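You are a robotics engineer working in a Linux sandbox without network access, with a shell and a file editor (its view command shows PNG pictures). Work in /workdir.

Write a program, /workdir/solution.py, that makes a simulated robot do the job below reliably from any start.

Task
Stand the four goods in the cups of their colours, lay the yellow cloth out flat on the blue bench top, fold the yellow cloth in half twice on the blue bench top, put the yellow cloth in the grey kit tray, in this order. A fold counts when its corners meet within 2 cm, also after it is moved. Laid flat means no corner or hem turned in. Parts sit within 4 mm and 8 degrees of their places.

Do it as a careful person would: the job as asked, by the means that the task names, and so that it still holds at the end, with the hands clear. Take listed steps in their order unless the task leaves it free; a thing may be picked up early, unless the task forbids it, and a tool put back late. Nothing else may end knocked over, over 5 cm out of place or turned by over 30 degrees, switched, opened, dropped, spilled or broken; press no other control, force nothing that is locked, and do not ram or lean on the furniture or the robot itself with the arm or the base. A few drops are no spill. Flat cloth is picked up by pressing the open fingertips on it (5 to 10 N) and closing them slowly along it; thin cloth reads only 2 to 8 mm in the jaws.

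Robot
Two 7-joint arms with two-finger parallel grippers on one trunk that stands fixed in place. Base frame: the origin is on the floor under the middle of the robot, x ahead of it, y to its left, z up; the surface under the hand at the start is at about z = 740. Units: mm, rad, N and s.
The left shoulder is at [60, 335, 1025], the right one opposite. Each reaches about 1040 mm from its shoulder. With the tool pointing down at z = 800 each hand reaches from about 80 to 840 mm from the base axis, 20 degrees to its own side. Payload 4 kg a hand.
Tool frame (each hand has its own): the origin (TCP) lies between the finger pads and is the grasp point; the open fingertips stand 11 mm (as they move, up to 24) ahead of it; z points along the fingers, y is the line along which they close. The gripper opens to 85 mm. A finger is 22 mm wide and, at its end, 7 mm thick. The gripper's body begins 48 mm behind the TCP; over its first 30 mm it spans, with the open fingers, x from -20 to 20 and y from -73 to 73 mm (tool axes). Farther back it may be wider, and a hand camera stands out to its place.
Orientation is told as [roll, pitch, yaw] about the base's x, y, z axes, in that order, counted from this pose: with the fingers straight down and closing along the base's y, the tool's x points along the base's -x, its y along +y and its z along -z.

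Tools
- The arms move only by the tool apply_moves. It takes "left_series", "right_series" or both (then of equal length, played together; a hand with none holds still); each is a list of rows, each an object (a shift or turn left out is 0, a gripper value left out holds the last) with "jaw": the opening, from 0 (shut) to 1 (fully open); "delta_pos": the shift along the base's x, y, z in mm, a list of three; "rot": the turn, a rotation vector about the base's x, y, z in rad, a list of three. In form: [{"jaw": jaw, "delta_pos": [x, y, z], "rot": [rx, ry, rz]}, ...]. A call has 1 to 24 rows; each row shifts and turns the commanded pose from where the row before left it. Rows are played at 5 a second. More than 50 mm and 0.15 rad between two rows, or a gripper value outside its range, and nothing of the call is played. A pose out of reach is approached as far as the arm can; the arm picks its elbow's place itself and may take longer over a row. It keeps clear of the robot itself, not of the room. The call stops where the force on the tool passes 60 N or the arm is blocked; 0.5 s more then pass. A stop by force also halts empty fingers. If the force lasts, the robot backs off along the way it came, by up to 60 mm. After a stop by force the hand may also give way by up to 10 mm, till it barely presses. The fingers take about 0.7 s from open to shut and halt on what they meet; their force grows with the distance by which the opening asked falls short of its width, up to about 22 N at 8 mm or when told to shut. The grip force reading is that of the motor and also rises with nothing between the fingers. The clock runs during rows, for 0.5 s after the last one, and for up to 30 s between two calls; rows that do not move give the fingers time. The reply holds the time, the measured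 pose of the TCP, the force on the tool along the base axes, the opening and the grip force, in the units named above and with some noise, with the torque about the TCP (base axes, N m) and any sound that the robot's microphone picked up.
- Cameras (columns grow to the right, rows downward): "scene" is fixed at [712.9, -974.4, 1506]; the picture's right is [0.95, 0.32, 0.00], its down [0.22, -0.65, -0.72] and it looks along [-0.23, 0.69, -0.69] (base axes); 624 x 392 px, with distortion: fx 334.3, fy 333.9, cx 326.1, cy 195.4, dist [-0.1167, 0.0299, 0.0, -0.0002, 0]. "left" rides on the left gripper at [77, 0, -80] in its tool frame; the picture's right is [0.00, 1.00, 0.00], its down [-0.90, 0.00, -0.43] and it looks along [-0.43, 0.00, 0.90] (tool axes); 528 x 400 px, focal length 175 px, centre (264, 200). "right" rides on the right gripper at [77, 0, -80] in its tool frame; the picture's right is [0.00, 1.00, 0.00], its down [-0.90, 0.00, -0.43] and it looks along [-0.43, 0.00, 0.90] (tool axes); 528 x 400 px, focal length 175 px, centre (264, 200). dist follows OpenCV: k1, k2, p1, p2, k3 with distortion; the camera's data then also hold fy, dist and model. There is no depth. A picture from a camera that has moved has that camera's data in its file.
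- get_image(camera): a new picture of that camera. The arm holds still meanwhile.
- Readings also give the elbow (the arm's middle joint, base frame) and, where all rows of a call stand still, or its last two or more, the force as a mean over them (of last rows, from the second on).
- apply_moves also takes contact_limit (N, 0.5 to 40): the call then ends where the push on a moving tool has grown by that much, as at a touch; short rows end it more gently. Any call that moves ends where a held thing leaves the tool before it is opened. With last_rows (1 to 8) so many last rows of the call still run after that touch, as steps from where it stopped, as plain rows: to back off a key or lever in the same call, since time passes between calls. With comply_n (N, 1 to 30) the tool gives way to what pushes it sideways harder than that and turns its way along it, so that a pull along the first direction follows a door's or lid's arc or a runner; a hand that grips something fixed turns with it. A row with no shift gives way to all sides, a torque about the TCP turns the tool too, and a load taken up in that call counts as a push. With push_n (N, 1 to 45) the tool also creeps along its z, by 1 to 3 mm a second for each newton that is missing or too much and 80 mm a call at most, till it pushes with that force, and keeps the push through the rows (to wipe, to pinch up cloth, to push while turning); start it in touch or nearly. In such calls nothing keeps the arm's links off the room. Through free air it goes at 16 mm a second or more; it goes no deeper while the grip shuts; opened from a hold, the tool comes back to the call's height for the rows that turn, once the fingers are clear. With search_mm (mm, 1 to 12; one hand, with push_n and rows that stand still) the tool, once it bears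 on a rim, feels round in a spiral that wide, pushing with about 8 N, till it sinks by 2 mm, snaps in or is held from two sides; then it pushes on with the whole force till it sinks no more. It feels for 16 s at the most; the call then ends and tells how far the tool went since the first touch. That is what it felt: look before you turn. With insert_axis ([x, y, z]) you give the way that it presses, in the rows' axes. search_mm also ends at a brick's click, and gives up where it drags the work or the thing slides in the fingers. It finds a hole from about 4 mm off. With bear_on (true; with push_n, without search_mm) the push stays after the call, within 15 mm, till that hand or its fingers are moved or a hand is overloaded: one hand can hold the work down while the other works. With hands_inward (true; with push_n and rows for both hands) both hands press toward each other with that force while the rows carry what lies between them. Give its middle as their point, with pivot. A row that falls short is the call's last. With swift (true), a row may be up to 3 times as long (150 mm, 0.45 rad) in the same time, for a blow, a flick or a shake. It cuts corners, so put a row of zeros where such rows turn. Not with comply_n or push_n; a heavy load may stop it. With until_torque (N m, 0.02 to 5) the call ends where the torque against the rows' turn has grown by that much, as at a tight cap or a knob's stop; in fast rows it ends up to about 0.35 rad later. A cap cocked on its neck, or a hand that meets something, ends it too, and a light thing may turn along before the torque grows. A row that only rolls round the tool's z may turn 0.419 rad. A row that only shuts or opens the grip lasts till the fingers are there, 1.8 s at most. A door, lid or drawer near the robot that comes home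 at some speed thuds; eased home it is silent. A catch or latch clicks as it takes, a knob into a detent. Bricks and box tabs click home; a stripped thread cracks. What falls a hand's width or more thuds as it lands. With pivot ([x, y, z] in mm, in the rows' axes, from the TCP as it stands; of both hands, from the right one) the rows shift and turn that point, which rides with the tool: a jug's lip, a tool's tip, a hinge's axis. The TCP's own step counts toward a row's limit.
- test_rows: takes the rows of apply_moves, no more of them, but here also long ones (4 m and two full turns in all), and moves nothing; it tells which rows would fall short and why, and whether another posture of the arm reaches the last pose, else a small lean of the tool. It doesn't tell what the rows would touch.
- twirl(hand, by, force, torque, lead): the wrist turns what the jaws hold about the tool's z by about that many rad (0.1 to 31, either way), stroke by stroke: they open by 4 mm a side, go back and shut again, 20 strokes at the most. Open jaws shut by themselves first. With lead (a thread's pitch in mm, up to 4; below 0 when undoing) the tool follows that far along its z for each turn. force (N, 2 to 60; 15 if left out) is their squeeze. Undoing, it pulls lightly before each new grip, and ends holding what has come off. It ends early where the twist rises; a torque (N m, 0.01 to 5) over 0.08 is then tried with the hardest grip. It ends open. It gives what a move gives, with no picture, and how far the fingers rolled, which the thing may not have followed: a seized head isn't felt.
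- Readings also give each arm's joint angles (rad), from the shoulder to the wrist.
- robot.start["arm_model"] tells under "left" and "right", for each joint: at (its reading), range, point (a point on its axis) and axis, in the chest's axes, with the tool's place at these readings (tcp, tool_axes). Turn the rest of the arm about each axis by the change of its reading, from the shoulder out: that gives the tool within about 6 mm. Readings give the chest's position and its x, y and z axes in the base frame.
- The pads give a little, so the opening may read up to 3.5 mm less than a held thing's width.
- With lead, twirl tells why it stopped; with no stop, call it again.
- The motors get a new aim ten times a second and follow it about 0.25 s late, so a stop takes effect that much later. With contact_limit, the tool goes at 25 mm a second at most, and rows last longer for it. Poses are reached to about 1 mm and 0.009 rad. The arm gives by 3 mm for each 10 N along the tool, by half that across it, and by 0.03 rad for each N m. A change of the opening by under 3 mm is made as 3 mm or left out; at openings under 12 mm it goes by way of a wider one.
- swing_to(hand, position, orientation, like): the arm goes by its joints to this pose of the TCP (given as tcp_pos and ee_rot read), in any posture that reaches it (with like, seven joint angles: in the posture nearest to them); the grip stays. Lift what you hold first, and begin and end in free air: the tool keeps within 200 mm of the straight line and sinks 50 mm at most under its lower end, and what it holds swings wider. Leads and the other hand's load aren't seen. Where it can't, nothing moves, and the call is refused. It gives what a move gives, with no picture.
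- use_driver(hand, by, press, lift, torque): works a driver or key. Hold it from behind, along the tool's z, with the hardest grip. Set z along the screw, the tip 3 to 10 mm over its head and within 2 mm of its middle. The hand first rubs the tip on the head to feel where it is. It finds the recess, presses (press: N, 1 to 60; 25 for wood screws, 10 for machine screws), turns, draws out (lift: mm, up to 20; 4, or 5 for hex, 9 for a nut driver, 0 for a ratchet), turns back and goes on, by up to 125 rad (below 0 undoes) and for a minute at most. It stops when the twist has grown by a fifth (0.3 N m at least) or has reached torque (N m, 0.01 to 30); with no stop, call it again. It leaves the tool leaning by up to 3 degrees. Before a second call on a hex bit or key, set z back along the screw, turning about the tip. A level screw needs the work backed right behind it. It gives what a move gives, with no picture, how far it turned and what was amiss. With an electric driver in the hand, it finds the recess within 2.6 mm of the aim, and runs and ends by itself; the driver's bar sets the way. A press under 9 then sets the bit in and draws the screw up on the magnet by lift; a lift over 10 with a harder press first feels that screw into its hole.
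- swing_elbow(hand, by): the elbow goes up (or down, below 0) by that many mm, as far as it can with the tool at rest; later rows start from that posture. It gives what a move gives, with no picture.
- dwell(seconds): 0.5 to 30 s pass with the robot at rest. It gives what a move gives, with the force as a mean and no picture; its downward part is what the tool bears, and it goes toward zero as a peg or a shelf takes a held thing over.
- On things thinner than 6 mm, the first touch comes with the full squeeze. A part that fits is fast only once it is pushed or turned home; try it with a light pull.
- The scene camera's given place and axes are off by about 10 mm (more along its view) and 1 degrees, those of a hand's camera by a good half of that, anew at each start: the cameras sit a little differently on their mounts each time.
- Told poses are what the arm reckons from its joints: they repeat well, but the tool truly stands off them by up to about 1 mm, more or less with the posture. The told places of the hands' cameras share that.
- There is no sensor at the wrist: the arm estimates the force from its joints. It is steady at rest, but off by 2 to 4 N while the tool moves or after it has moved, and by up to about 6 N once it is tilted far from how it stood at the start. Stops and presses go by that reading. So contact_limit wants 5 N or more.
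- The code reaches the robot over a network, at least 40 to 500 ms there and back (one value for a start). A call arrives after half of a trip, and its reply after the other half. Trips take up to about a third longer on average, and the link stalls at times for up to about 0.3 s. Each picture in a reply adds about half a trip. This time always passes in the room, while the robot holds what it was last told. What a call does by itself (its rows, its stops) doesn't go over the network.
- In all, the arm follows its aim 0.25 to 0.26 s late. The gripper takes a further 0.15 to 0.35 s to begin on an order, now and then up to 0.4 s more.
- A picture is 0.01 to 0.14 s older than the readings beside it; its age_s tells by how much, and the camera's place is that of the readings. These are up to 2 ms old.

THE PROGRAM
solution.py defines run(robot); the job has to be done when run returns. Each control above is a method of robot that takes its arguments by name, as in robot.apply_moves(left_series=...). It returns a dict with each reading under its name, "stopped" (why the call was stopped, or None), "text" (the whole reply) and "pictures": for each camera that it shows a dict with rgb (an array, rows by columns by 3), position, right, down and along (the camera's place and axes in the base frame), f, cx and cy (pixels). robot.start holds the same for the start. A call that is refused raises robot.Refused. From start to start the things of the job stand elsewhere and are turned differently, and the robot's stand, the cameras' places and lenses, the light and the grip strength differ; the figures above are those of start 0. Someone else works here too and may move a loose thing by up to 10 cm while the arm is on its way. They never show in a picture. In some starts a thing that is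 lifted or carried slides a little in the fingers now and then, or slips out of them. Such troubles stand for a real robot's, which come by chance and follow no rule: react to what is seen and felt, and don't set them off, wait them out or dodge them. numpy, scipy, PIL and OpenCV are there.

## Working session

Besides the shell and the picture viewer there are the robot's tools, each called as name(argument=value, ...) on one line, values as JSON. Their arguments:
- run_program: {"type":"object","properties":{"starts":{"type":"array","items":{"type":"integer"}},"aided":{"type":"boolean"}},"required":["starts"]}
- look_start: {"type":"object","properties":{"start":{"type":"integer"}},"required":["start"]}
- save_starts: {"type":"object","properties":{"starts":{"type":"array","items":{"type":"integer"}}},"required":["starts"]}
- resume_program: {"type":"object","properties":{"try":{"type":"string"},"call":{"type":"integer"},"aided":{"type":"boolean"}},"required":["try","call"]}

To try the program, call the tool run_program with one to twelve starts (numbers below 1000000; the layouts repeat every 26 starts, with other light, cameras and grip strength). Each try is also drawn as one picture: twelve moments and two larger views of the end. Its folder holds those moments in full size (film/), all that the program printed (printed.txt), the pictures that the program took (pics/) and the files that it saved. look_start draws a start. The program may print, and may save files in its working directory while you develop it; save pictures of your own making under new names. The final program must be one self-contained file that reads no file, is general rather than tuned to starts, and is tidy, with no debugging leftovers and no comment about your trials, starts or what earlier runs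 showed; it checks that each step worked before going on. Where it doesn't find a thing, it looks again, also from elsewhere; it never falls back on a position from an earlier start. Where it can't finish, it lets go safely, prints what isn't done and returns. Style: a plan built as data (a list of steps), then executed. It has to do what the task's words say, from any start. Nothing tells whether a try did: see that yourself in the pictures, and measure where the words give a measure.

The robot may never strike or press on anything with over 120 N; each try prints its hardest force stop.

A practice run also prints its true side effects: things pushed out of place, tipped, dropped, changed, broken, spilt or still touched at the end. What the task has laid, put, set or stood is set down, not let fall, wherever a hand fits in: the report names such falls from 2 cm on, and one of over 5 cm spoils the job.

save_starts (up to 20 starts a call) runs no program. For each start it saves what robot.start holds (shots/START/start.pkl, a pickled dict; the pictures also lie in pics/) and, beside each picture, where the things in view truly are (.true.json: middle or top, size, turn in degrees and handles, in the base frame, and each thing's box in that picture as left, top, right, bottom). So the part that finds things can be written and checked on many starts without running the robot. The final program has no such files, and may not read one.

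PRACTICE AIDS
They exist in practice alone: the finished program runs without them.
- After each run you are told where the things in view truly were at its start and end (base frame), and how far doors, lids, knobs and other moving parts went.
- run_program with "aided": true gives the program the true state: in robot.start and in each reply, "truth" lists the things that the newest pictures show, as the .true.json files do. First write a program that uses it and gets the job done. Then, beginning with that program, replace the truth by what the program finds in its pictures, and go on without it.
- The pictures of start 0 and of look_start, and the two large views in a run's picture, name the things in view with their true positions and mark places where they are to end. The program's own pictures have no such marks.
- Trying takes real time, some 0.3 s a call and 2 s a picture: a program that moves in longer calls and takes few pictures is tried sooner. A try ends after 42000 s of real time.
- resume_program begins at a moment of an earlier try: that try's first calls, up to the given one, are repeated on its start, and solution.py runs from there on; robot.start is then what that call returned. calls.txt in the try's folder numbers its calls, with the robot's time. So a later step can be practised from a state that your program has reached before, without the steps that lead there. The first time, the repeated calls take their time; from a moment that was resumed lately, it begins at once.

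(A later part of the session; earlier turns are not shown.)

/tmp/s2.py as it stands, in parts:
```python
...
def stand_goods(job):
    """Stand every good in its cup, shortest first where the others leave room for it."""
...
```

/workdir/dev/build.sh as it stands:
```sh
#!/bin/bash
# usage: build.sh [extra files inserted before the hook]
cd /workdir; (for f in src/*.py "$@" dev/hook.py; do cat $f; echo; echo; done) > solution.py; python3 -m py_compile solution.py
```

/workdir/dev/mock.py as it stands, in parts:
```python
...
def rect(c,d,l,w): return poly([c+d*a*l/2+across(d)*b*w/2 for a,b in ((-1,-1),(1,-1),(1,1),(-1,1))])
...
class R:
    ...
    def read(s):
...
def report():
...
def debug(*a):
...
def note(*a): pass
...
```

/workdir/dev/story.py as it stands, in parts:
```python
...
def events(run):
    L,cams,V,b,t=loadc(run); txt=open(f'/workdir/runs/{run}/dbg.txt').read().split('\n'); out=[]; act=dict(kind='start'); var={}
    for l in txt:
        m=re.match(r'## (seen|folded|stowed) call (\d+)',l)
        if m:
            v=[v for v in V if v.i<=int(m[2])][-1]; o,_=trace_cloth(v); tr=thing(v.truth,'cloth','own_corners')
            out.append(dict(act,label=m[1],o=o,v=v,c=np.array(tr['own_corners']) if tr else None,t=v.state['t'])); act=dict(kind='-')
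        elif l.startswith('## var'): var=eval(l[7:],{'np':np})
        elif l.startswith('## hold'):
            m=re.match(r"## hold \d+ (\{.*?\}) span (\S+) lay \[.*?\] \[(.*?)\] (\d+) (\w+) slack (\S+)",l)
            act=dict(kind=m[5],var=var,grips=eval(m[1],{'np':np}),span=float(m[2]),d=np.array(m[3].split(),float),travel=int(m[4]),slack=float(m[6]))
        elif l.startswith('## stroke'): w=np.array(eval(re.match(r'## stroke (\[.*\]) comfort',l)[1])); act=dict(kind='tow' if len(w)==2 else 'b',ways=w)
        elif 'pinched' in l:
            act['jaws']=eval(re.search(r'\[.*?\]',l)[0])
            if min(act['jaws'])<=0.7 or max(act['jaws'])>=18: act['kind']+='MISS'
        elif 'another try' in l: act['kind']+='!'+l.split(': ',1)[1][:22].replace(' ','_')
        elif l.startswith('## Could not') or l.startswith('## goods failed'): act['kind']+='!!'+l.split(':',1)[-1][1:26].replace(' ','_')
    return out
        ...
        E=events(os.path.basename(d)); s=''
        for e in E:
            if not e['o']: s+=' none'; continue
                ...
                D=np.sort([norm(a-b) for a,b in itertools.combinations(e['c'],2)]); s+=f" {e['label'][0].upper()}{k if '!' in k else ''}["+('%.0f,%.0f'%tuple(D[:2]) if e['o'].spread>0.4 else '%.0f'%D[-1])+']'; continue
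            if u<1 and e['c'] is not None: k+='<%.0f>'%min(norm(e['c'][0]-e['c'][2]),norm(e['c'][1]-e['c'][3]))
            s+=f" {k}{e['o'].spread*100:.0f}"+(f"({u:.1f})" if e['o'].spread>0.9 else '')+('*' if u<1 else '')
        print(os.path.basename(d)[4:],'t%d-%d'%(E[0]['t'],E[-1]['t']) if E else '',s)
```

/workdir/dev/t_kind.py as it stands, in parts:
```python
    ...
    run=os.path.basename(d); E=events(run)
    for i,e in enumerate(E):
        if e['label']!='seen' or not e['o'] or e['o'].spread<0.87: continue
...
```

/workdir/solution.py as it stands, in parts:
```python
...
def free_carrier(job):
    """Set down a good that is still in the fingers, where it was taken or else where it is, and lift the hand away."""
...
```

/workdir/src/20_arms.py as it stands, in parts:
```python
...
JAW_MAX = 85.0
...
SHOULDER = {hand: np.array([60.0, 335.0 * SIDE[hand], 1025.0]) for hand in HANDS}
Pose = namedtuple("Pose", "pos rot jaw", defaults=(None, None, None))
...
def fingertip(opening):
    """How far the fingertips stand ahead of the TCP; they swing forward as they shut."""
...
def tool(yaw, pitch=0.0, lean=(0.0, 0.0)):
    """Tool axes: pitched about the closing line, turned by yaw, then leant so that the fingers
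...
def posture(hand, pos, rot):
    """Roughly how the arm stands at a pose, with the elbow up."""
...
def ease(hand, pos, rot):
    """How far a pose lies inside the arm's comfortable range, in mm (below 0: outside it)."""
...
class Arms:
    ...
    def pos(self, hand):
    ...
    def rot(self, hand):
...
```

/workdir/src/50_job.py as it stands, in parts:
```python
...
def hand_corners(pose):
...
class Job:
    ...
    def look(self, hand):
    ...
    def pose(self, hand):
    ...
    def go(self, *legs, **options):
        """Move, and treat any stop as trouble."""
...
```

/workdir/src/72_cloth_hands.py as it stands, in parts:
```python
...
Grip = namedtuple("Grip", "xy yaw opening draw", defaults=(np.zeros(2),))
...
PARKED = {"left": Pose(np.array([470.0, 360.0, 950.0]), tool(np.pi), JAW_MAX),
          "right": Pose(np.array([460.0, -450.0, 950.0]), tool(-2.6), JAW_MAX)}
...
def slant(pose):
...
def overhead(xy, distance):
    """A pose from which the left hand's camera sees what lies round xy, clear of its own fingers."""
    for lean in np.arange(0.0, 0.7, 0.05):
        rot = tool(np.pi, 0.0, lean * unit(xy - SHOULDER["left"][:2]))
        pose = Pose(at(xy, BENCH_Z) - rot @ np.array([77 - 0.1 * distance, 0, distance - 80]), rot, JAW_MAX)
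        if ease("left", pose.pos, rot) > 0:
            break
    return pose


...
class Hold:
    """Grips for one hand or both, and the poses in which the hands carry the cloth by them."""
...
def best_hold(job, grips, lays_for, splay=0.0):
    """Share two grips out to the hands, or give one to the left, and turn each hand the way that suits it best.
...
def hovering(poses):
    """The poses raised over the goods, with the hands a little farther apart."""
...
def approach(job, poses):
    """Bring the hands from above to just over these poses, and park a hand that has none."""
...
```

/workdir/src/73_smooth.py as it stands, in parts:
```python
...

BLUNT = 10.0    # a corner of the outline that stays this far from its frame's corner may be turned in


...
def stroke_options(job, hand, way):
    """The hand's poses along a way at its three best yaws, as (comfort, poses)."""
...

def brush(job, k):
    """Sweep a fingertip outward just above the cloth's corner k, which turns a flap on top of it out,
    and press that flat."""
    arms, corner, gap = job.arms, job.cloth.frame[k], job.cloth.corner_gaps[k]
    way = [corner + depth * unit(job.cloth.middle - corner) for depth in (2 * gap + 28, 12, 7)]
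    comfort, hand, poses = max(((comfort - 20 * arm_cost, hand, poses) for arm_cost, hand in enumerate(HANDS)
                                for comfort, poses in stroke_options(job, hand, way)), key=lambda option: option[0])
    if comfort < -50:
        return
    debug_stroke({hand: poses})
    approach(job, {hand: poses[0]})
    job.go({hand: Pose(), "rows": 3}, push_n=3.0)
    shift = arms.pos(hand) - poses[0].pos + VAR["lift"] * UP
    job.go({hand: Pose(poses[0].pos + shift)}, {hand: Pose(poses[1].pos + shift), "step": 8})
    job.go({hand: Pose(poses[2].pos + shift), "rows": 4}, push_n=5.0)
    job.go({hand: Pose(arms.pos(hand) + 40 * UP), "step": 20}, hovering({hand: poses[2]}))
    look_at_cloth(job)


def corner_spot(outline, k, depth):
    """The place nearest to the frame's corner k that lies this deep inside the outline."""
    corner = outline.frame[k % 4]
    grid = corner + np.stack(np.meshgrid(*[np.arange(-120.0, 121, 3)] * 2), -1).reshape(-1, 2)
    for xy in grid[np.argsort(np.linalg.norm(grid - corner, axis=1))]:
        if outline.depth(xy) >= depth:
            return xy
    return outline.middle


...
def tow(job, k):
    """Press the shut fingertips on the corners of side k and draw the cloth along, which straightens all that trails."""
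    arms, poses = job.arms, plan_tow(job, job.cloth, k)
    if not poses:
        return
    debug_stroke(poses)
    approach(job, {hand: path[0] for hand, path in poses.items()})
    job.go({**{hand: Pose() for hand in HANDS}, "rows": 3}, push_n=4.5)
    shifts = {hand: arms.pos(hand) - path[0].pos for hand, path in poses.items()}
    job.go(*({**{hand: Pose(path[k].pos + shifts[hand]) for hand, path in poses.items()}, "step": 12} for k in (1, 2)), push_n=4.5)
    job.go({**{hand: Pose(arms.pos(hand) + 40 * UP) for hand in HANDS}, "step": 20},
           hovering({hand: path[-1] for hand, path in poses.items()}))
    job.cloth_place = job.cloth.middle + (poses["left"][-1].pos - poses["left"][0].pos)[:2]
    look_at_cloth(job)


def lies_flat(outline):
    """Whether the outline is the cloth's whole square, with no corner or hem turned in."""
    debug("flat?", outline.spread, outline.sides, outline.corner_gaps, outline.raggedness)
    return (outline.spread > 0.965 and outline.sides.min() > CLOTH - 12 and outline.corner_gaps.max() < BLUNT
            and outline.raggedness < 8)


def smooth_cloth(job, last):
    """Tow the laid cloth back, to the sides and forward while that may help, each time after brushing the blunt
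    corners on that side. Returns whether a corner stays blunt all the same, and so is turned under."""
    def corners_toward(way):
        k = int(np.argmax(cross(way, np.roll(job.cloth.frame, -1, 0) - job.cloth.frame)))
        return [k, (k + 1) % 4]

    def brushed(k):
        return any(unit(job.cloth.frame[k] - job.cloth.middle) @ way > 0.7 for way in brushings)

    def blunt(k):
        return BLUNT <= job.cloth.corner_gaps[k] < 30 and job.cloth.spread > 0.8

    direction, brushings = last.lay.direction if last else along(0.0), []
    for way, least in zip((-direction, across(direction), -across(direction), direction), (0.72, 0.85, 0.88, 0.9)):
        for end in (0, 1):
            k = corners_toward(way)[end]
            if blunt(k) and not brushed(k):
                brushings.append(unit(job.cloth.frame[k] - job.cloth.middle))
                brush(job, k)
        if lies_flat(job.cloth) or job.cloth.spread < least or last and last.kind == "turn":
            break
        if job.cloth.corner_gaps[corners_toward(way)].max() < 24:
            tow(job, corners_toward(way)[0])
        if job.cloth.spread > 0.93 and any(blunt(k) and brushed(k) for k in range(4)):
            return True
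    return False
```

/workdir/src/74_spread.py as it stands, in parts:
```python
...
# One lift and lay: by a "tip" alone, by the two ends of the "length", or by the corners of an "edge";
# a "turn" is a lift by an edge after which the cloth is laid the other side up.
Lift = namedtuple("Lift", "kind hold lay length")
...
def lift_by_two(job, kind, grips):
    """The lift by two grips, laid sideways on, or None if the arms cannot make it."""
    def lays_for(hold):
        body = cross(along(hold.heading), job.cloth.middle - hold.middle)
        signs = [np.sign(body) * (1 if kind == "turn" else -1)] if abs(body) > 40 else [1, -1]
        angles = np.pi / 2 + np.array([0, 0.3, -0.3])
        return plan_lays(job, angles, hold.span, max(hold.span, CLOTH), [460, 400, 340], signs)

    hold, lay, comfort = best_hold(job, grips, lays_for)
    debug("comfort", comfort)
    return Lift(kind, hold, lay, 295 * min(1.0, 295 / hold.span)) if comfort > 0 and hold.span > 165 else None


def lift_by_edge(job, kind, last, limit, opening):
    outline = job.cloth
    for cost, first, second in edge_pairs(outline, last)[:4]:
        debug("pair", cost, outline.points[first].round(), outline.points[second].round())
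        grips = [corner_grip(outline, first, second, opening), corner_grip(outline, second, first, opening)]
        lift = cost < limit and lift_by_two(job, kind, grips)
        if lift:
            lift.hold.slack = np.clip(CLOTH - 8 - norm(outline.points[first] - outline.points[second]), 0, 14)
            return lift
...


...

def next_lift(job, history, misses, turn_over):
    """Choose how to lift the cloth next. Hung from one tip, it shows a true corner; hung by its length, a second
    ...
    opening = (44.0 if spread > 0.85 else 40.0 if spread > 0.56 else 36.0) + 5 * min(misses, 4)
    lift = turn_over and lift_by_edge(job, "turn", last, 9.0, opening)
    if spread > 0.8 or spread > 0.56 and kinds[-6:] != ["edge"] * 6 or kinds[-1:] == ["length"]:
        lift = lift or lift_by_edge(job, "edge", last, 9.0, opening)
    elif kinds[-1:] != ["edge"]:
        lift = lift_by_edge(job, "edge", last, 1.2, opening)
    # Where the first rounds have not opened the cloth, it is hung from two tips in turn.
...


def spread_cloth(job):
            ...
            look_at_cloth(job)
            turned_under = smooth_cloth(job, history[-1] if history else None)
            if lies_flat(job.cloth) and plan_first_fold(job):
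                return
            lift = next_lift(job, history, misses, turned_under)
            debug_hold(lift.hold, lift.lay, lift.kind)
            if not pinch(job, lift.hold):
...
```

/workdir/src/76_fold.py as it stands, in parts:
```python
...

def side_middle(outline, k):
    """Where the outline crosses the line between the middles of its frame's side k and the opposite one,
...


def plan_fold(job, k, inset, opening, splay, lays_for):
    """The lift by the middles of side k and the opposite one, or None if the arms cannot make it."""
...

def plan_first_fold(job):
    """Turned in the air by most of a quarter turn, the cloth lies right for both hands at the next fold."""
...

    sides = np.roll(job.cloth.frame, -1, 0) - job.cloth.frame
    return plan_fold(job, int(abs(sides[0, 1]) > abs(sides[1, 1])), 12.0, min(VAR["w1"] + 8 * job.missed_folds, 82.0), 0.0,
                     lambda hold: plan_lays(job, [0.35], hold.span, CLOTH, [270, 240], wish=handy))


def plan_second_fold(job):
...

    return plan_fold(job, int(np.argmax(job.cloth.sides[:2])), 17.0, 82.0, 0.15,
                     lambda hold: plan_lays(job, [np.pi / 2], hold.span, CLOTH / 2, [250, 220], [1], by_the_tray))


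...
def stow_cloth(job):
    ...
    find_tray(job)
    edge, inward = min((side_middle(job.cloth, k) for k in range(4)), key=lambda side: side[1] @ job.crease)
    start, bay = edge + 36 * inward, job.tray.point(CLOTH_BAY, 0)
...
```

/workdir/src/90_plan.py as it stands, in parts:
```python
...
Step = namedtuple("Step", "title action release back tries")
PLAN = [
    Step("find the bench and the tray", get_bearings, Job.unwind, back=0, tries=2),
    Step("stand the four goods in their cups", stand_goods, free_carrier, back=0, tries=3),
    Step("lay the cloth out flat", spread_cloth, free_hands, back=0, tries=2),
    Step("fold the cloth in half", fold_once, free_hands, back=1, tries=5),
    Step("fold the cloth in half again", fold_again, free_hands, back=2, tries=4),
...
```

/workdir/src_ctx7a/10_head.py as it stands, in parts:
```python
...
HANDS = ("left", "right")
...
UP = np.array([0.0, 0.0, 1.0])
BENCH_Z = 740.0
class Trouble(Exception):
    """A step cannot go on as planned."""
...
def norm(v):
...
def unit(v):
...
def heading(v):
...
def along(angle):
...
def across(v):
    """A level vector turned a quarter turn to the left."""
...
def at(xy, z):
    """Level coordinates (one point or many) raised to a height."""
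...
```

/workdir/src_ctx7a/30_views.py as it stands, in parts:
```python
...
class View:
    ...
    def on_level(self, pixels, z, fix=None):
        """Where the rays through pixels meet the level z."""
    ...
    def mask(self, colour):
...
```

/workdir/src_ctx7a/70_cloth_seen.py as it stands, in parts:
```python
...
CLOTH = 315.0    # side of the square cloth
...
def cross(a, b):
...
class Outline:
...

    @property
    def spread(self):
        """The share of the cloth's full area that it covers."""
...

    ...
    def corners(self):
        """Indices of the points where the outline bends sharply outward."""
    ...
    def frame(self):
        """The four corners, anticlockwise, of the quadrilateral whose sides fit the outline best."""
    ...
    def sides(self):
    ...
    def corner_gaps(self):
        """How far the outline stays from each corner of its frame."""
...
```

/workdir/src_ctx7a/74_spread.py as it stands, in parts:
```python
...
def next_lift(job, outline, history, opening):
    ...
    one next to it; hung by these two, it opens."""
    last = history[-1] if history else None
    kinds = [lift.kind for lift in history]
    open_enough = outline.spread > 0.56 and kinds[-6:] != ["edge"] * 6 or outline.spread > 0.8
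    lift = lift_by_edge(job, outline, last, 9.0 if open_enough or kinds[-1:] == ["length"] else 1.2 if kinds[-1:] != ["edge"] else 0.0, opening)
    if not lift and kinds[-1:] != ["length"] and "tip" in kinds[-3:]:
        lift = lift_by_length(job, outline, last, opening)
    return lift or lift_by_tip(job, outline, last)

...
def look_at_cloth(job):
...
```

```bash
cd /workdir && cp -r src src_ctx8a && python - <<'EOF'
import re
def sub(f,a,b):
    s=open(f).read(); assert s.count(a)==1,(f,a,s.count(a)); open(f,'w').write(s.replace(a,b))
# ---- outline helpers
sub('src/70_cloth_seen.py','''    @property
    def raggedness(self):''','''    def corner_toward(self, way):
        """The index of the frame's corner that lies farthest in a direction."""
        return int(np.argmax(self.frame @ way))

    def side_toward(self, way):
        """The index of the frame's side, and of its first corner, that faces a direction."""
        return int(np.argmax(cross(way, np.roll(self.frame, -1, 0) - self.frame)))

    def side_point(self, k, share=0.5):
        """The place on the outline at a share of the way along the frame's side k, and the inward direction there."""
        a, b, c, d = np.roll(self.frame, -k, 0)
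        point = a + share * (b - a)
        inward = unit(d + share * (c - d) - point)
        offsets = self.points - point
        close = (np.abs(cross(offsets, inward)) < 30) & (offsets @ inward < 60)
        return point + inward * (np.median(offsets[close] @ inward) if close.any() else 0.0), inward

    @property
    def raggedness(self):''')
s=open('src/70_cloth_seen.py').read()
s+='''

def bluntness(view, outline, k):
    """How far the cloth's border in a close picture stays from where the edges at the outline's corner k would meet."""
    corner = outline.frame[k]
    points = view.on_level(view.outline(view.mask("yellow"))[0], BENCH_Z + 2)
    points = points[np.linalg.norm(points - corner, axis=1) < 90]
    lines = []
    for j in (1, -1):
        edge = unit(outline.frame[(k + j) % 4] - corner)
        near = points[(np.abs((points - corner) @ edge - 36) < 20) & (np.abs(cross(edge, points - corner)) < 14)]
        if len(near) < 10:
            return max(outline.corner_gaps[k], 12.0)
        lines.append((np.median(cross(edge, near - corner)), edge))
    offsets, edges = zip(*lines)
    meeting = corner + np.linalg.solve([across(edge) for edge in edges], offsets)
    outward = -unit(edges[0] + edges[1])
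    return float(((meeting - points) @ outward).min())
'''
open('src/70_cloth_seen.py','w').write(s)

s=open('src/73_smooth.py').read()
s=s.replace('''BLUNT = 10.0    # a corner of the outline that stays this far from its frame's corner may be turned in
''','''BLUNT = 5.0    # a corner that ends this far short of a right angle's tip is turned in or pleated
''')
a=s.index('def brush(job, k):'); b=s.index('def corner_spot')
s=s[:a]+'''def start_stroke(job, way, push):
    """Touch the cloth at the start of a way with the shut fingertips of the hand that suits it best. Returns that hand
    and its poses along the way at the height of the touch."""
    comfort, hand, poses = max(((comfort - 20 * arm_cost, hand, poses) for arm_cost, hand in enumerate(HANDS)
                                for comfort, poses in stroke_options(job, hand, way)), key=lambda option: option[0])
    if comfort < -50:
        return None, []
    debug_stroke({hand: poses}, push)
    approach(job, {hand: poses[0]})
    job.go({hand: Pose(), "rows": 3}, push_n=push)
    return hand, [pose._replace(pos=pose.pos + job.arms.pos(hand) - poses[0].pos) for pose in poses]


def end_stroke(job, poses):
    job.go({**{hand: Pose(job.arms.pos(hand) + 40 * UP) for hand in poses}, "step": 20}, hovering(poses))
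    look_at_cloth(job)


def tug(job, k):
    """Press a fingertip on the very tip of the cloth's corner k and draw it outward, which opens a pleat behind it."""
    outline = job.cloth
    outward = unit(outline.frame[k] - outline.middle)
    tip = outline.points[np.argmax(outline.points @ outward)]
    hand, poses = start_stroke(job, [tip - 2 * outward, outline.frame[k] + 14 * outward], 4.0)
    if hand:
        job.go({hand: poses[1], "step": 8}, push_n=4.0)
        end_stroke(job, {hand: poses[1]})


def brush(job, k):
    """Sweep a fingertip outward just above the cloth's corner k, which turns a flap on top of it out,
    and press that flat."""
    corner, gap = job.cloth.frame[k], job.cloth.corner_gaps[k]
    hand, poses = start_stroke(job, [corner + depth * unit(job.cloth.middle - corner) for depth in (2 * gap + 28, 12, 2)], 3.0)
    if hand:
        start, end, tip = (Pose(pose.pos + 3 * UP) for pose in poses)
        job.go({hand: start}, {hand: end, "step": 8})
        job.go({hand: tip, "rows": 4}, push_n=5.0)
        end_stroke(job, {hand: poses[2]})


'''+s[b:]
a=s.index('    job.go({**{hand: Pose(arms.pos(hand) + 40 * UP) for hand in HANDS}')
s=s[:a]+'''    job.cloth_place = job.cloth.middle + (poses["left"][-1].pos - poses["left"][0].pos)[:2]
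    end_stroke(job, {hand: path[-1] for hand, path in poses.items()})


def is_square(outline):
    """Whether the outline is the cloth's whole square, with no hem turned in."""
    debug("square?", outline.spread, outline.sides, outline.corner_gaps, outline.raggedness)
    return outline.spread > 0.97 and outline.sides.min() > CLOTH - 11 and outline.raggedness < 5 + 0.7 * outline.corner_gaps.max()


def is_sharp(job, k):
    """Whether the cloth's corner k lies out to its tip; unless it plainly does not, look at it closely."""
    if job.cloth.corner_gaps[k] > 14:
        return False
    xy = np.minimum(job.cloth.frame[k], [job.bench.far - 100, job.bench.left - 170])
    job.shift({"left": overhead(xy, 240), "right": PARKED["right"]})
    gap = bluntness(job.look("left"), job.cloth, k)
    debug_corner(job, k, gap)
    return gap < BLUNT


def open_corner(job, way):
    """Work on the corner that lies in a direction until it is sharp. Returns whether it is."""
    for remedy in (tug, brush, tug, None):
        k = job.cloth.corner_toward(way)
        if is_sharp(job, k):
            return True
        if not remedy or job.cloth.corner_gaps[k] > 36:
            return False
        remedy(job, k)


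def smooth_cloth(job, direction):
    """Tow the cloth against the direction of its lay, to the sides and forward while that may help, and open its
    corners. Returns the directions of the corners that stay turned in, or None if it needs another lay anyway."""
    for _ in range(2):
        for way, least in zip((-direction, across(direction), -across(direction), direction), (0.72, 0.85, 0.88, 0.9)):
            if is_square(job.cloth) or job.cloth.spread < least:
                break
            k = job.cloth.side_toward(way)
            if job.cloth.corner_gaps[[k, (k + 1) % 4]].max() < 26:
                tow(job, k)
        if job.cloth.spread < 0.91 or job.cloth.corner_gaps.max() > 36:
            return None
        blunt = [way for way in job.cloth.frame - job.cloth.middle if not open_corner(job, way)]
        if blunt or is_square(job.cloth):
            return blunt
    return None
'''
open('src/73_smooth.py','w').write(s)

f='src/74_spread.py'
sub(f,'''# a "turn" is a lift by an edge after which the cloth is laid the other side up.''','''# a "turn" is a lift by two opposite sides after which the cloth is laid the other side up.''')
sub(f,'''    return Lift(kind, hold, lay, 295 * min(1.0, 295 / hold.span)) if comfort > 0 and hold.span > 165 else None
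''','''    length = 230.0 if kind == "turn" else 295 * min(1.0, 295 / hold.span)
    return Lift(kind, hold, lay, length) if comfort > 0 and hold.span > 165 else None


def side_grips(outline, k, share, inset, opening):
    """Grips that close along side k, at a share of its length, and along the opposite side, straight across."""
    return [Grip(point + inset * inward, heading(inward), opening)
            for point, inward in (outline.side_point(k, share), outline.side_point((k + 2) % 4, 1 - share))]


def lift_to_turn(job, way, opening):
    """The lift that turns the cloth over. It leaves a wide flap with the corner that lies in this direction on top."""
    k = job.cloth.corner_toward(way)
    options = sorted([(k, 0.22), ((k - 1) % 4, 0.78)], key=lambda side: abs(job.cloth.side_point(*side)[1][0]))
    return next(filter(None, (lift_by_two(job, "turn", side_grips(job.cloth, *side, 12.0, opening)) for side in options)), None)
''')
sub(f,'def lift_by_edge(job, kind, last, limit, opening):','def lift_by_edge(job, last, limit, opening):')
sub(f,'lift = cost < limit and lift_by_two(job, kind, grips)','lift = cost < limit and lift_by_two(job, "edge", grips)')
sub(f,'def next_lift(job, history, misses, turn_over):','def next_lift(job, history, misses, blunt):')
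sub(f,'lift = turn_over and lift_by_edge(job, "turn", last, 9.0, opening)','lift = blunt and lift_to_turn(job, blunt[0], opening)')
sub(f,'lift = lift or lift_by_edge(job, "edge", last, 9.0, opening)','lift = lift or lift_by_edge(job, last, 9.0, opening)')
sub(f,'lift = lift_by_edge(job, "edge", last, 1.2, opening)','lift = lift_by_edge(job, last, 1.2, opening)')
sub(f,'''            turned_under = smooth_cloth(job, history[-1] if history else None)
            if lies_flat(job.cloth) and plan_first_fold(job):
                return
            lift = next_lift(job, history, misses, turned_under)
''','''            last = history[-1] if history else None
            blunt = None if last and last.kind == "turn" else smooth_cloth(job, last.lay.direction if last else along(0.0))
            if blunt == [] and plan_first_fold(job):
                return
            lift = next_lift(job, history, misses, blunt)
''')

f='src/76_fold.py'
s=open(f).read(); a=s.index('def side_middle'); b=s.index('def plan_first_fold')
s=s[:a]+'''def plan_fold(job, k, inset, opening, splay, lays_for, allowance=0.0):
    """The lift by the middles of side k and the opposite one, or None if the arms cannot make it. The half that comes
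    to lie below has the longer way round the bend at the fingers, and gets the allowance for it."""
    hold, lay, comfort = best_hold(job, side_grips(job.cloth, k, 0.5, inset, opening), lays_for, splay)
    debug("comfort", comfort)
    shift = -allowance / 2 * along(heading(lay.direction) + hold.heading - lay.heading)
    hold = Hold({hand: grip._replace(xy=grip.xy + shift) for hand, grip in hold.grips.items()}, splay)
    return Lift("fold", hold, lay, (CLOTH - opening) / 2) if comfort >= 0 else None


'''+s[b:]
s=s.replace('min(VAR["w1"] + 8 * job.missed_folds, 82.0)','min(VAR["w1"] + 20 * job.missed_folds, 78.0)')
s=s.replace('17.0, 82.0, 0.15,','17.0, VAR["w2"], 0.15,').replace('[250, 220], [1], by_the_tray))','[250, 220], [1], by_the_tray), VAR["allow"])')
s=s.replace('side_middle(job.cloth, k)','job.cloth.side_point(k)')
open(f,'w').write(s)
EOF
cat > exp/dbg.py <<'EOF'
# ======== dev helpers for the cloth stage
import os
_LIMIT = 900
VAR = dict(w1=38.0, w2=85.0, allow=9.8)
def truth(job):
    for e in _LOG[::-1]:
        for t in e[1].get('truth') or []:
            if 'own_corners' in t: return t
def debug_tell(job, label, outline=None):
    t = truth(job)
    if not t: note(label, 'call', len(_LOG) - 1); return
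    c = np.array(t['own_corners'])
    d = [norm(c[k] - c[(k + 1) % 4]) for k in range(4)] + [norm(c[0] - c[2]), norm(c[1] - c[3])]
    note(label, 'call', len(_LOG) - 1, c.astype(int).tolist(), np.round(d).astype(int).tolist(), 'open', t['lies_open'], 'top', t['top_z'])
def debug_look(job, hold, label):
    pass
def debug_corner(job, k, gap):
    note('corner', len(_LOG) - 1, k, gap)
def debug_hold(hold, lay, kind='fold'):
    note('hold', len(_LOG) - 1, {h: [*np.round(g.xy, 1).tolist(), round(float(g.yaw), 2), g.opening] for h, g in hold.grips.items()}, 'span', hold.span, 'lay', lay.end, lay.direction, lay.travel, kind, 'slack', hold.slack)
def debug_stroke(poses, push=0):
    note('stroke', [[(p.pos + p.rot[:, 2] * fingertip(0.0))[:2].round().astype(int).tolist() for p in path] for path in poses.values()], 'comfort', 0, [round(slant(p[0]), 2) for p in poses.values()])
def soft_goods(job):
    try: stand_goods(job)
    except Trouble as t: note('goods failed', t); free_carrier(job)
PLAN[1] = PLAN[1]._replace(action=soft_goods)
EOF
cat > exp/v4.py <<'EOF'
# endless: fold variants, pictures at the pinch
_hang = hang_and_lay
def hang_and_lay(job, hold, lay, length, last_height):
    if last_height == 9.0:
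        for hand in HANDS: job.look(hand)
    _hang(job, hold, lay, length, last_height)
_count = [0]
def pick(job):
    n = int(abs(job.robot.start['left_tcp_pos'][0]) * 10) + _count[0]; _count[0] += 1
    VAR.update([dict(w2=85.0, allow=9.8), dict(w2=68.0, allow=9.8)][n % 2], w1=38.0); note('var', dict(VAR))
def again(job): raise Trouble('again')
PLAN[2:] = [Step('pick', pick, free_hands, 0, 9)] + PLAN[2:6] + [Step('again', again, lambda job: None, 5, 99)]
EOF
cat dev/mock.py | head -60; sed -n 1,65p src/10_head.py
```

```text
# kinematic dry run of the cloth stage with scripted outlines: catches code errors, reports reach and arm gaps
import sys,os; os.chdir('/tmp'); src=open('/workdir/solution.py').read(); exec(compile(src,'solution.py','exec'))
def poly(P):
    P=np.array(P,float); return Outline(np.concatenate([np.linspace(a,b,60,endpoint=False) for a,b in zip(P,np.roll(P,-1,0))]))
def rect(c,d,l,w): return poly([c+d*a*l/2+across(d)*b*w/2 for a,b in ((-1,-1),(1,-1),(1,1),(-1,1))])
import pickle; MODEL=pickle.load(open('/workdir/dev/ik.pkl','rb'))[0]
class R:
    class Refused(Exception): pass
    def __init__(s):
        s.c={h:Chain(MODEL[h],[0,0,1025]) for h in HANDS}; s.q={h:s.c[h].at.copy() for h in HANDS}; s.swings=0
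        s.p={h:s.c[h].tcp+[0,0,1025] for h in HANDS}; s.r={h:np.array(MODEL[h]['tool_axes']).T for h in HANDS}; s.w={h:85.0 for h in HANDS}; s.start=s.read(); s.worst={}; s.rows=0
    def read(s):
        d={'stopped':None,'t':0,'arm_model':MODEL,'chest position':[0,0,1025]}
        for h in HANDS:
            d[h+'_tcp_pos']=s.p[h].tolist(); d[h+'_ee_rot']=Rotation.from_matrix(s.r[h]@FINGERS_DOWN).as_euler('xyz'); d[h+'_gripper_width']=max(s.w[h],3)
            d[h+'_joint angles']=s.q[h].tolist(); d[h+'_contact_force']=[0,0,0]; d[h+'_elbow']=s.c[h].frames(s.q[h])[0][3]
        return d
    def settle(s,h):
        c=s.c[h]; Q=np.eye(3)
        for own in turn(c.axes*(s.q[h]-c.at)[:,None]): Q=Q@own
        Q=Q@np.array(MODEL[h]['tool_axes']).T; s.q[h]=c.after(s.q[h],dict(delta_pos=s.p[h]-c.frames(s.q[h])[2],rot=Rotation.from_matrix(s.r[h]@Q.T).as_rotvec()))
    def swing_elbow(s,hand,by):
        c=s.c[hand]; s.swings+=1
        for _ in range(200):
            P,A,t=c.frames(s.q[hand]); n=np.linalg.svd(np.c_[np.cross(A,t-P)/1000,A].T)[2][-1]*0.03
            z=[c.frames(s.q[hand]+k*n)[0][3][2] for k in (0,1,-1)]; k=np.argmax(z)
            if k==0: break
            s.q[hand]=s.q[hand]+n*(0,1,-1)[k]
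        s.settle(hand); return s.read()
    def apply_moves(s,**k):
        n=len(k.get('left_series') or k['right_series']); assert n<=24
        for i in range(n):
            s.rows+=1
            for h in HANDS:
                if h+'_series' in k:
                    row=k[h+'_series'][i]; assert norm(row['delta_pos'])<=50 and norm(row['rot'])<=0.15
                    s.p[h]=s.p[h]+row['delta_pos']; s.r[h]=turn(row['rot'])@s.r[h]; s.w[h]=row.get('jaw',s.w[h]/85)*85
                    s.q[h]=s.c[h].after(s.q[h],row); s.settle(h)
                a=posture(h,s.p[h],s.r[h]); q=s.q[h]; lim=np.minimum(q-s.c[h].ranges[:,0],s.c[h].ranges[:,1]-q)
                for key,v in (('span',735-a.span),('j%d'%(lim.argmin()+1),100*lim.min()+8),('q2',100*q[1]+12),('wall',job.bench.left-s.c[h].frames(q)[0][3][1]-55),('low',hand_corners(Pose(s.p[h],s.r[h],s.w[h]))[:,2].min()-740)): s.worst[h[0]+key]=min(s.worst.get(h[0]+key,999),v)
            s.worst['gap']=min(s.worst.get('gap',999),arm_gap({h:Pose(s.p[h],s.r[h]) for h in HANDS}))
        return s.read()
def report():
    print(' ',{k:round(float(v)) for k,v in rob.worst.items() if v<(-8 if k[1:]=='low' else 0 if k[1:]=='span' else 10)} or '',f'sw{rob.swings}',end=''); rob.worst.clear(); rob.swings=0
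def debug(*a):
    if a[0]=="comfort": print("    c",np.round(a[1]),end="")
def note(*a): pass
def debug_look(*a): pass
def debug_tell(*a): pass
LAST=[]; CNT=[0]; smooth_cloth=globals().get("_smooth",smooth_cloth); VAR["tol"]=1.0
def debug_stroke(*a): report(); print('  tow',end='')
def debug_hold(hold,lay,kind=''):
    report()
    assert len(LAST)<9
    LAST.append((hold,lay)); print('  hold',kind,round(hold.heading,2),round(hold.span),'lay',lay.end,lay.direction,lay.travel)
def trace_cloth(view,level=0):
    if not LAST: return poly(np.array([(-80,-60),(60,-80),(70,30),(20,140),(-70,50)])+job.cloth_place),True
    hold,lay=LAST[-1]; d=lay.direction; n=across(d); e=lay.end
    if len(hold.grips)==1: return poly([e+20*d,e-250*d+80*n,e-400*d,e-250*d-80*n]),True
    if hold.span>300: return poly([e+180*n,e-240*d-15*n,e-50*d-230*n,e-180*n]),True
"""Stand four goods in their cups, spread a cloth, fold it twice and lay it in the tray.

Lengths are in mm and angles in rad, in the robot's base frame unless said otherwise.
The job is the list PLAN at the end of this file; run() works through it.
"""
import contextlib
import itertools
from collections import namedtuple
from functools import cached_property

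import cv2
import numpy as np
from scipy.ndimage import gaussian_filter1d, map_coordinates, minimum_filter1d
from scipy.optimize import least_squares
from scipy.spatial.transform import Rotation

HANDS = ("left", "right")
SIDE = {"left": 1.0, "right": -1.0}
UP = np.array([0.0, 0.0, 1.0])
BENCH_Z = 740.0


class Trouble(Exception):
    """A step cannot go on as planned."""


def note(*words):
    """Tell how the job is going."""
    print(*words)


def norm(v):
    return float(np.linalg.norm(v))


def unit(v):
    v = np.asarray(v, float)
    return v / max(norm(v), 1e-9)


def wrap(angle):
    return (angle + np.pi) % (2 * np.pi) - np.pi


def heading(v):
    return float(np.arctan2(v[1], v[0]))


def along(angle):
    return np.array([np.cos(angle), np.sin(angle)])


def across(v):
    """A level vector turned a quarter turn to the left."""
    return np.array([-v[1], v[0]])


def at(xy, z):
    """Level coordinates (one point or many) raised to a height."""
    xy = np.asarray(xy, float)[..., :2]
    return np.concatenate([xy, np.broadcast_to(np.asarray(z, float)[..., None], xy.shape[:-1] + (1,))], -1)


def turn(rotvec):
    return Rotation.from_rotvec(rotvec).as_matrix()
```

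```bash
cd /workdir && sed -n 60,100p dev/mock.py
```

```text
    if hold.span>300: return poly([e+180*n,e-240*d-15*n,e-50*d-230*n,e-180*n]),True
    if STEP==fold_once: return rect(e-60*d,d,157,315),True
    if STEP==stow_cloth: return rect(job.tray.point(CLOTH_BAY,0),along(job.tray.yaw),157,157),True
    if STEP==fold_again: return rect(e-45*d,d,157,157),True
    CNT[0]+=1
    c=e-146*d
    if CNT[0]<5: return poly([c+157*(d-n),c+157*(d+n),c-135*d+157*n,c-157*d+135*n,c-157*(d+n)]),True
    return rect(c,d,*((315,315) if CNT[0]%9==0 else (300,300))),True
def find_tray(job): job.look_from('right',viewpoint('right',job.tray.point(53,0),1000,facing('right',job.tray.point(53,0),0.3),0.1))
Job.look=lambda s,h:None
for near,by,tray in ((216,-55,None),(420,95,None),(420,-55,None),(216,95,None),(216,-5,Tray(366,-108,-1.46))):
    rob=R(); job=Job.__new__(Job); job.robot=rob; job.arms=Arms(rob); job.bench=Bench(near,near+578,by-549,by+549); job.tray=tray or Tray(near+199,by-290,0.0)
    job.arms.side_wall=job.bench.left; job.goods={}; job.missed_folds=0; job.seated=set(GOODS); set_tray(job,job.tray); job.cloth_place=np.array([near+240.,by+230]); LAST.clear(); _JOBS[:]=[job]; print(job.bench)
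    CNT[0]=0
    try:
        for title,STEP in [p[:2] for p in PLAN[2:6]]: STEP(job)
        debug_hold(*LAST[-1])
    except (AssertionError,Trouble) as e: print('FAILED',repr(e))
```

```bash
cd /workdir && python - <<'EOF'
def sub(f,a,b):
    s=open(f).read(); assert s.count(a)==1,(f,a,s.count(a)); open(f,'w').write(s.replace(a,b))
f='dev/mock.py'
sub(f,"    CNT[0]+=1\n","    if KIND[0]=='turn': return rect(e-105*d,d,245,315),True\n    CNT[0]+=1\n")
sub(f,"    report()\n    assert","    report(); KIND[0]=kind\n    assert")
sub(f,"LAST=[];","KIND=['']\ndef bluntness(v,o,k): return o.corner_gaps[k]\ndef debug_corner(*a): pass\nLAST=[];")
sub(f,"    if CNT[0]<5: return","    if CNT[0]<6: return")
sub(f,"((315,315) if CNT[0]%9==0 else (300,300))","((315,315) if CNT[0]>7 else (300,300))")
sub(f,"[p[:2] for p in PLAN[2:6]]","[p[:2] for p in PLAN[2:7] if p[0]!='pick']")
f='dev/story.py'
sub(f,"act=dict(kind='tow' if len(w)==2 else 'b',ways=w)","act=dict(kind='tow' if len(w)==2 else 'b' if len(w[0])==3 else 'g',ways=w)\n        elif l.startswith('## corner') and out: out[-1].setdefault('close',[]).append([float(x) for x in l.split()[2:]])")
sub(f,"+('*' if u<1 else '')","+('{%s}'%','.join('%.0f'%x[2] for x in e['close']) if 'close' in e else '')")
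sub(f,"""+(f"({u:.1f})" if e['o'].spread>0.9 else '')""","")
sub(f,"if u<1 and e['c'] is not None: k+=","if i+1<len(E) and E[i+1]['label']=='folded': k+=")
sub(f,"for e in E:","for i,e in enumerate(E):")
EOF
dev/build.sh exp/dbg.py exp/v4.py && time python dev/mock.py 2>&1 | cut -c1-230 | head -60
```

```text
Bench(near=216, far=794, right=-604, left=494)
   sw1  hold tip 0.0 0 lay [455. 270.] [-0.  1.] 490
    c 17.0   sw0  hold length 1.5 322 lay [315. 140.] [-1.  0.] 340
    c 41.0   sw1  hold edge 0.68 241 lay [655.  20.] [ 1. -0.] 340
   sw0  tow   sw0  tow   sw0  tow    c 35.0   sw1  hold turn 1.57 290 lay [655.  50.] [ 1. -0.] 340
    c 20.0   sw0  hold edge 1.57 223 lay [315.  80.] [-1.  0.] 340
   sw0  tow   sw1  tow   sw0  tow    c 39.0    c 39.0   sw2  hold  1.57 291 lay [495. -20.] [ 0.34 -0.94] 270
    c 19.0   sw0  hold  1.92 123 lay [405. -20.] [-1.  0.] 250
    c [-115  -34 -422  -53 -736 -108]  {'llow': -8, 'rlow': -8} sw1  hold  1.92 123 lay [405. -20.] [-1.  0.] 250
Bench(near=420, far=998, right=-454, left=644)
   sw1  hold tip 0.0 0 lay [550. 400.] [-0.  1.] 490
    c 40.0   sw1  hold length 1.5 322 lay [460. 140.] [-1.  0.] 340
    c 13.0   sw2  hold edge 0.68 241 lay [750. 140.] [ 1. -0.] 340
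   sw0  tow   sw0  tow   sw0  tow    c 11.0   sw0  hold turn 1.57 290 lay [750. 140.] [ 1. -0.] 340
    c 44.0   sw2  hold edge 1.57 223 lay [460. 140.] [-1.  0.] 340
   sw1  tow   sw0  tow    c 10.0   sw0  hold edge 1.57 198 lay [750. 140.] [ 1. -0.] 340
    c 51.0    c 51.0   sw0  hold  1.57 291 lay [590. 210.] [-0.34  0.94] 240
    c 20.0   sw0  hold  1.92 123 lay [530.  90.] [-1.  0.] 250
    c [ -44  -32 -361  -47 -678  -58]  {'llow': -8, 'rlow': -8} sw5  hold  1.92 123 lay [530.  90.] [-1.  0.] 250
Bench(near=420, far=998, right=-604, left=494)
   sw1  hold tip 0.0 0 lay [550. 250.] [-0.  1.] 490
    c 55.0   sw0  hold length 1.5 322 lay [460.   0.] [-1.  0.] 400
    c 13.0   sw2  hold edge 0.68 241 lay [750.   0.] [ 1. -0.] 340
   sw1  tow   sw0  tow   sw0  tow    c 20.0   sw0  hold turn 1.57 290 lay [750.   0.] [ 1. -0.] 340
    c 65.0   sw1  hold edge 1.57 223 lay [460.   0.] [-1.  0.] 400
   sw0  tow   sw1  tow   sw0  tow    c 40.0    c 40.0   sw2  hold  1.57 291 lay [590. 140.] [-0.34  0.94] 240
    c 50.0   sw0  hold  1.92 123 lay [560. -20.] [-1.  0.] 250
    c [-102  -34 -418  -51 -737 -109]  {'llow': -8, 'rlow': -8} sw4  hold  1.92 123 lay [560. -20.] [-1.  0.] 250
Bench(near=216, far=794, right=-454, left=644)
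   sw1  hold tip 0.0 0 lay [455. 390.] [-0.  1.] 450
    c 15.0   sw0  hold length 1.5 322 lay [315. 350.] [-1.  0.] 340
    c 29.0   sw1  hold edge 0.68 241 lay [655. 140.] [ 1. -0.] 340
  {'lq2': 2} sw0  tow   sw0  tow   sw1  tow    c 20.0   sw0  hold turn 1.57 290 lay [655. 140.] [ 1. -0.] 340
    c 9.0  {'lq2': 1} sw1  hold edge 1.57 223 lay [315. 140.] [-1.  0.] 340
  {'lq2': -94, 'lj4': -56, 'lj3': -320} sw4  tow  {'lj3': -387} sw3  tow  {'lj3': -320} sw1  tow    c 38.0    c 38.0  {'lj3': -486, 'lq2': -122, 'lj5': -373} sw3  hold  1.57 291 lay [405. 240.] [-0.34  0.94] 270
    c 11.0  {'lj3': -360, 'lj5': -316} sw0  hold  1.92 123 lay [405. 110.] [-1.  0.] 250
    c [ -32  -32 -340  -51 -646  -59]  {'lj5': -327, 'llow': -8, 'rlow': -8, 'lj3': -337, 'lj1': -342} sw1  hold  1.92 123 lay [405. 110.] [-1.  0.] 250
Bench(near=216, far=794, right=-554, left=544)
   sw1  hold tip 0.0 0 lay [625. 330.] [-0.  1.] 490
    c 8.0   sw0  hold length 1.5 322 lay [315. 250.] [-1.  0.] 340
    c 13.0  {'lwall': 1} sw2  hold edge 0.68 241 lay [655. 240.] [ 1. -0.] 340
  {'lq2': -1} sw1  tow   sw0  tow   sw0  tow    c 15.0   sw0  hold turn 1.57 290 lay [655. 240.] [ 1. -0.] 340
    c 17.0  {'lq2': 6} sw1  hold edge 1.57 223 lay [315. 250.] [-1.  0.] 340
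  {'lq2': -87, 'lj4': -56, 'lj3': -117, 'lj7': -253} sw3  tow  {'lj7': -253, 'lq2': -90, 'lj3': -88, 'lj1': -22} sw3  tow  {'lj1': -49, 'lq2': -94, 'lj3': -24} sw2  tow    c 18.0    c 18.0  {'lj3': -351, 'lq2': -85, 'lj1': -648, '
    c 9.0  {'lj1': -681, 'lq2': -85} sw1  hold  1.92 123 lay [405. 250.] [-1.  0.] 250
    c [ -48  -48  -35  -35 -307  -54]  {'lj1': -666, 'lq2': -70, 'llow': -8, 'rlow': -8, 'gap': -2} sw4  hold  1.92 123 lay [405. 250.] [-1.  0.] 250
real	0m39.222s
user	0m38.677s
sys	0m0.148s
```

```bash
cd /workdir && sed -n 1,58p src/20_arms.py
```

```text
# ---------------------------------------------------------------- arms

FINGERS_DOWN = np.diag([-1.0, 1.0, -1.0])
JAW_MAX = 85.0
UPPER_ARM, FOREARM, WRIST_TO_TCP = 421.0, 314.0, 309.5
SHOULDER = {hand: np.array([60.0, 335.0 * SIDE[hand], 1025.0]) for hand in HANDS}

Pose = namedtuple("Pose", "pos rot jaw", defaults=(None, None, None))
Posture = namedtuple("Posture", "elbow wrist span bend roll")


def fingertip(opening):
    """How far the fingertips stand ahead of the TCP; they swing forward as they shut."""
    return np.sqrt(57.5 ** 2 - (opening / 2 - 5.5) ** 2) - 33.0


def tool(yaw, pitch=0.0, lean=(0.0, 0.0)):
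    """Tool axes: pitched about the closing line, turned by yaw, then leant so that the fingers
    point toward the level vector lean, by its length."""
    return turn([lean[1], -lean[0], 0.0]) @ turn(UP * yaw) @ turn([0.0, pitch, 0.0]) @ FINGERS_DOWN


def yaw_of(rot):
    return heading(rot[:, 1]) - np.pi / 2


def posture(hand, pos, rot):
    """Roughly how the arm stands at a pose, with the elbow up."""
    wrist = pos - WRIST_TO_TCP * rot[:, 2] - SHOULDER[hand]
    span = min(norm(wrist), UPPER_ARM + FOREARM - 1.0)
    out = unit(wrist)
    ahead = (span ** 2 + UPPER_ARM ** 2 - FOREARM ** 2) / (2 * span)
    elbow = ahead * out + np.sqrt(max(UPPER_ARM ** 2 - ahead ** 2, 0.0)) * unit(UP - out * out[2])
    forearm = unit(span * out - elbow)
    hinge = unit(np.cross(forearm, rot[:, 2]))
    roll = np.arctan2(-SIDE[hand] * hinge @ rot[:, 0], -hinge @ rot[:, 1])
    bend = np.arccos(np.clip(forearm @ rot[:, 2], -1, 1))
    return Posture(SHOULDER[hand] + elbow, SHOULDER[hand] + wrist, norm(wrist), float(bend), float(roll))


def ease(hand, pos, rot):
    """How far a pose lies inside the arm's comfortable range, in mm (below 0: outside it)."""
    _, _, span, bend, roll = posture(hand, pos, rot)
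    return min(722.0 - span, span - 275.0, 200 * (1.92 - bend), 200 * (bend - 0.3), 200 * (2.95 - abs(roll)))


def roll_room(hand, poses):
    """Like ease, for the wrist's roll on the way through several poses."""
    return 200 * (2.95 - np.abs(np.unwrap([posture(hand, pose.pos, pose.rot).roll for pose in poses])).max())


def arm_gap(poses):
    """Roughly the least distance between the two arms."""
    balls = []
    for hand, pose in poses.items():
        elbow, wrist = posture(hand, pose.pos, pose.rot)[:2]
        middles = np.r_[np.linspace(pose.pos - 60 * pose.rot[:, 2], wrist, 7), np.linspace(wrist, elbow, 8),
                        pose.pos + np.array([[75.0, 0, -87], [62, 0, -150]]) @ pose.rot.T]
```

```bash
cd /workdir && python - <<'EOF'
def sub(f,a,b):
    s=open(f).read(); assert s.count(a)==1,(f,a,s.count(a)); open(f,'w').write(s.replace(a,b))
sub('src/72_cloth_hands.py','''    for lean in np.arange(0.0, 0.7, 0.05):
        rot = tool(np.pi, 0.0, lean * unit(xy - SHOULDER["left"][:2]))
        pose = Pose(at(xy, BENCH_Z) - rot @ np.array([77 - 0.1 * distance, 0, distance - 80]), rot, JAW_MAX)
        if ease("left", pose.pos, rot) > 0:
            break
    return pose
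''','''    outward = xy - SHOULDER["left"][:2]
    xy = xy + max(400 - norm(outward), 0) * unit(outward) * (distance < 300)
    for lean in np.arange(0.0, 0.7, 0.05):
        rot = tool(np.pi, 0.0, lean * unit(outward))
        pose = Pose(at(xy, BENCH_Z) - rot @ np.array([77 - 0.1 * distance, 0, distance - 80]), rot, JAW_MAX)
        if ease("left", pose.pos, rot) > 0:
            break
    return pose
''')
EOF
cat > /tmp/t.py <<'EOF'
import sys; sys.path.insert(0,'/workdir/dev'); from lib import *
for d in (240,420):
  for xy in ((300,335),(300,150),(350,300),(420,335),(500,335),(700,-100),(800,-100),(850,300)):
    p=overhead(np.array(xy,float),d); a=posture('left',p.pos,p.rot); print(d,xy,p.pos.round(),'slant %.2f span %.0f bend %.2f ease %.0f low %.0f'%(slant(p),a.span,a.bend,ease('left',p.pos,p.rot),hand_corners(p)[:,2].min()-740))
EOF
python /tmp/t.py
```

```text
240 (300, 335) [407. 335. 900.] slant 0.00 span 393 bend 0.80 ease 100 low 149
240 (300, 150) [324.  91. 900.] slant 0.00 span 404 bend 0.81 ease 103 low 149
240 (350, 300) [404. 287. 900.] slant 0.00 span 393 bend 0.80 ease 100 low 149
240 (420, 335) [407. 335. 900.] slant 0.00 span 393 bend 0.80 ease 100 low 149
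240 (500, 335) [447. 335. 900.] slant 0.00 span 429 bend 0.85 ease 109 low 149
240 (700, -100) [634. -91. 895.] slant 0.10 span 707 bend 1.40 ease 15 low 140
240 (800, -100) [714. -81. 884.] slant 0.25 span 716 bend 1.28 ease 6 low 124
240 (850, 300) [781. 301. 894.] slant 0.10 span 713 bend 1.44 ease 9 low 142
420 (300, 335) [ 265.  335. 1080.] slant 0.00 span 418 bend 1.43 ease 97 low 329
420 (300, 150) [ 265.  150. 1080.] slant 0.00 span 457 bend 1.39 ease 105 low 329
420 (350, 300) [ 315.  300. 1080.] slant 0.00 span 446 bend 1.40 ease 104 low 329
420 (420, 335) [ 385.  335. 1080.] slant 0.00 span 488 bend 1.39 ease 106 low 329
420 (500, 335) [ 465.  335. 1080.] slant 0.00 span 545 bend 1.42 ease 99 low 329
420 (700, -100) [ 610.  -62. 1067.] slant 0.20 span 707 bend 1.56 ease 15 low 309
420 (800, -100) [ 680.  -50. 1056.] slant 0.30 span 717 bend 1.48 ease 5 low 295
420 (850, 300) [ 748.  303. 1066.] slant 0.20 span 716 bend 1.61 ease 6 low 313
```

```bash
cd /workdir && sed -i 's/xy = xy + max(400 - norm(outward), 0) \* unit(outward) \* (distance < 300)/xy = xy + max(380 - norm(outward), 0) * unit(outward)/' src/72_cloth_hands.py && dev/build.sh exp/dbg.py exp/v4.py && python dev/mock.py 2>&1 | cut -c1-200 | grep -E "Bench|\{|FAIL|Error|line" | head -40
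```

```text
Bench(near=216, far=794, right=-604, left=494)
    c [-115  -34 -422  -53 -736 -108]  {'llow': -8, 'rlow': -8} sw1  hold  1.92 123 lay [405. -20.] [-1.  0.] 250
Bench(near=420, far=998, right=-454, left=644)
    c [ -44  -32 -361  -47 -678  -58]  {'llow': -8, 'rlow': -8} sw5  hold  1.92 123 lay [530.  90.] [-1.  0.] 250
Bench(near=420, far=998, right=-604, left=494)
    c [-102  -34 -418  -51 -737 -109]  {'llow': -8, 'rlow': -8} sw4  hold  1.92 123 lay [560. -20.] [-1.  0.] 250
Bench(near=216, far=794, right=-454, left=644)
  {'lq2': 2} sw0  tow   sw0  tow   sw1  tow    c 20.0   sw0  hold turn 1.57 290 lay [655. 140.] [ 1. -0.] 340
    c 9.0  {'lq2': 1} sw1  hold edge 1.57 223 lay [315. 140.] [-1.  0.] 340
    c [ -32  -32 -340  -51 -646  -59]  {'llow': -8, 'rlow': -8} sw1  hold  1.92 123 lay [405. 110.] [-1.  0.] 250
Bench(near=216, far=794, right=-554, left=544)
    c 13.0  {'lwall': 1} sw2  hold edge 0.68 241 lay [655. 240.] [ 1. -0.] 340
  {'lq2': -1} sw1  tow   sw0  tow   sw0  tow    c 15.0   sw0  hold turn 1.57 290 lay [655. 240.] [ 1. -0.] 340
    c 17.0  {'lq2': 6} sw1  hold edge 1.57 223 lay [315. 250.] [-1.  0.] 340
    c [ -48  -48  -35  -35 -307  -54]  {'llow': -8, 'rlow': -8, 'gap': -2} sw2  hold  1.92 123 lay [405. 250.] [-1.  0.] 250
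```

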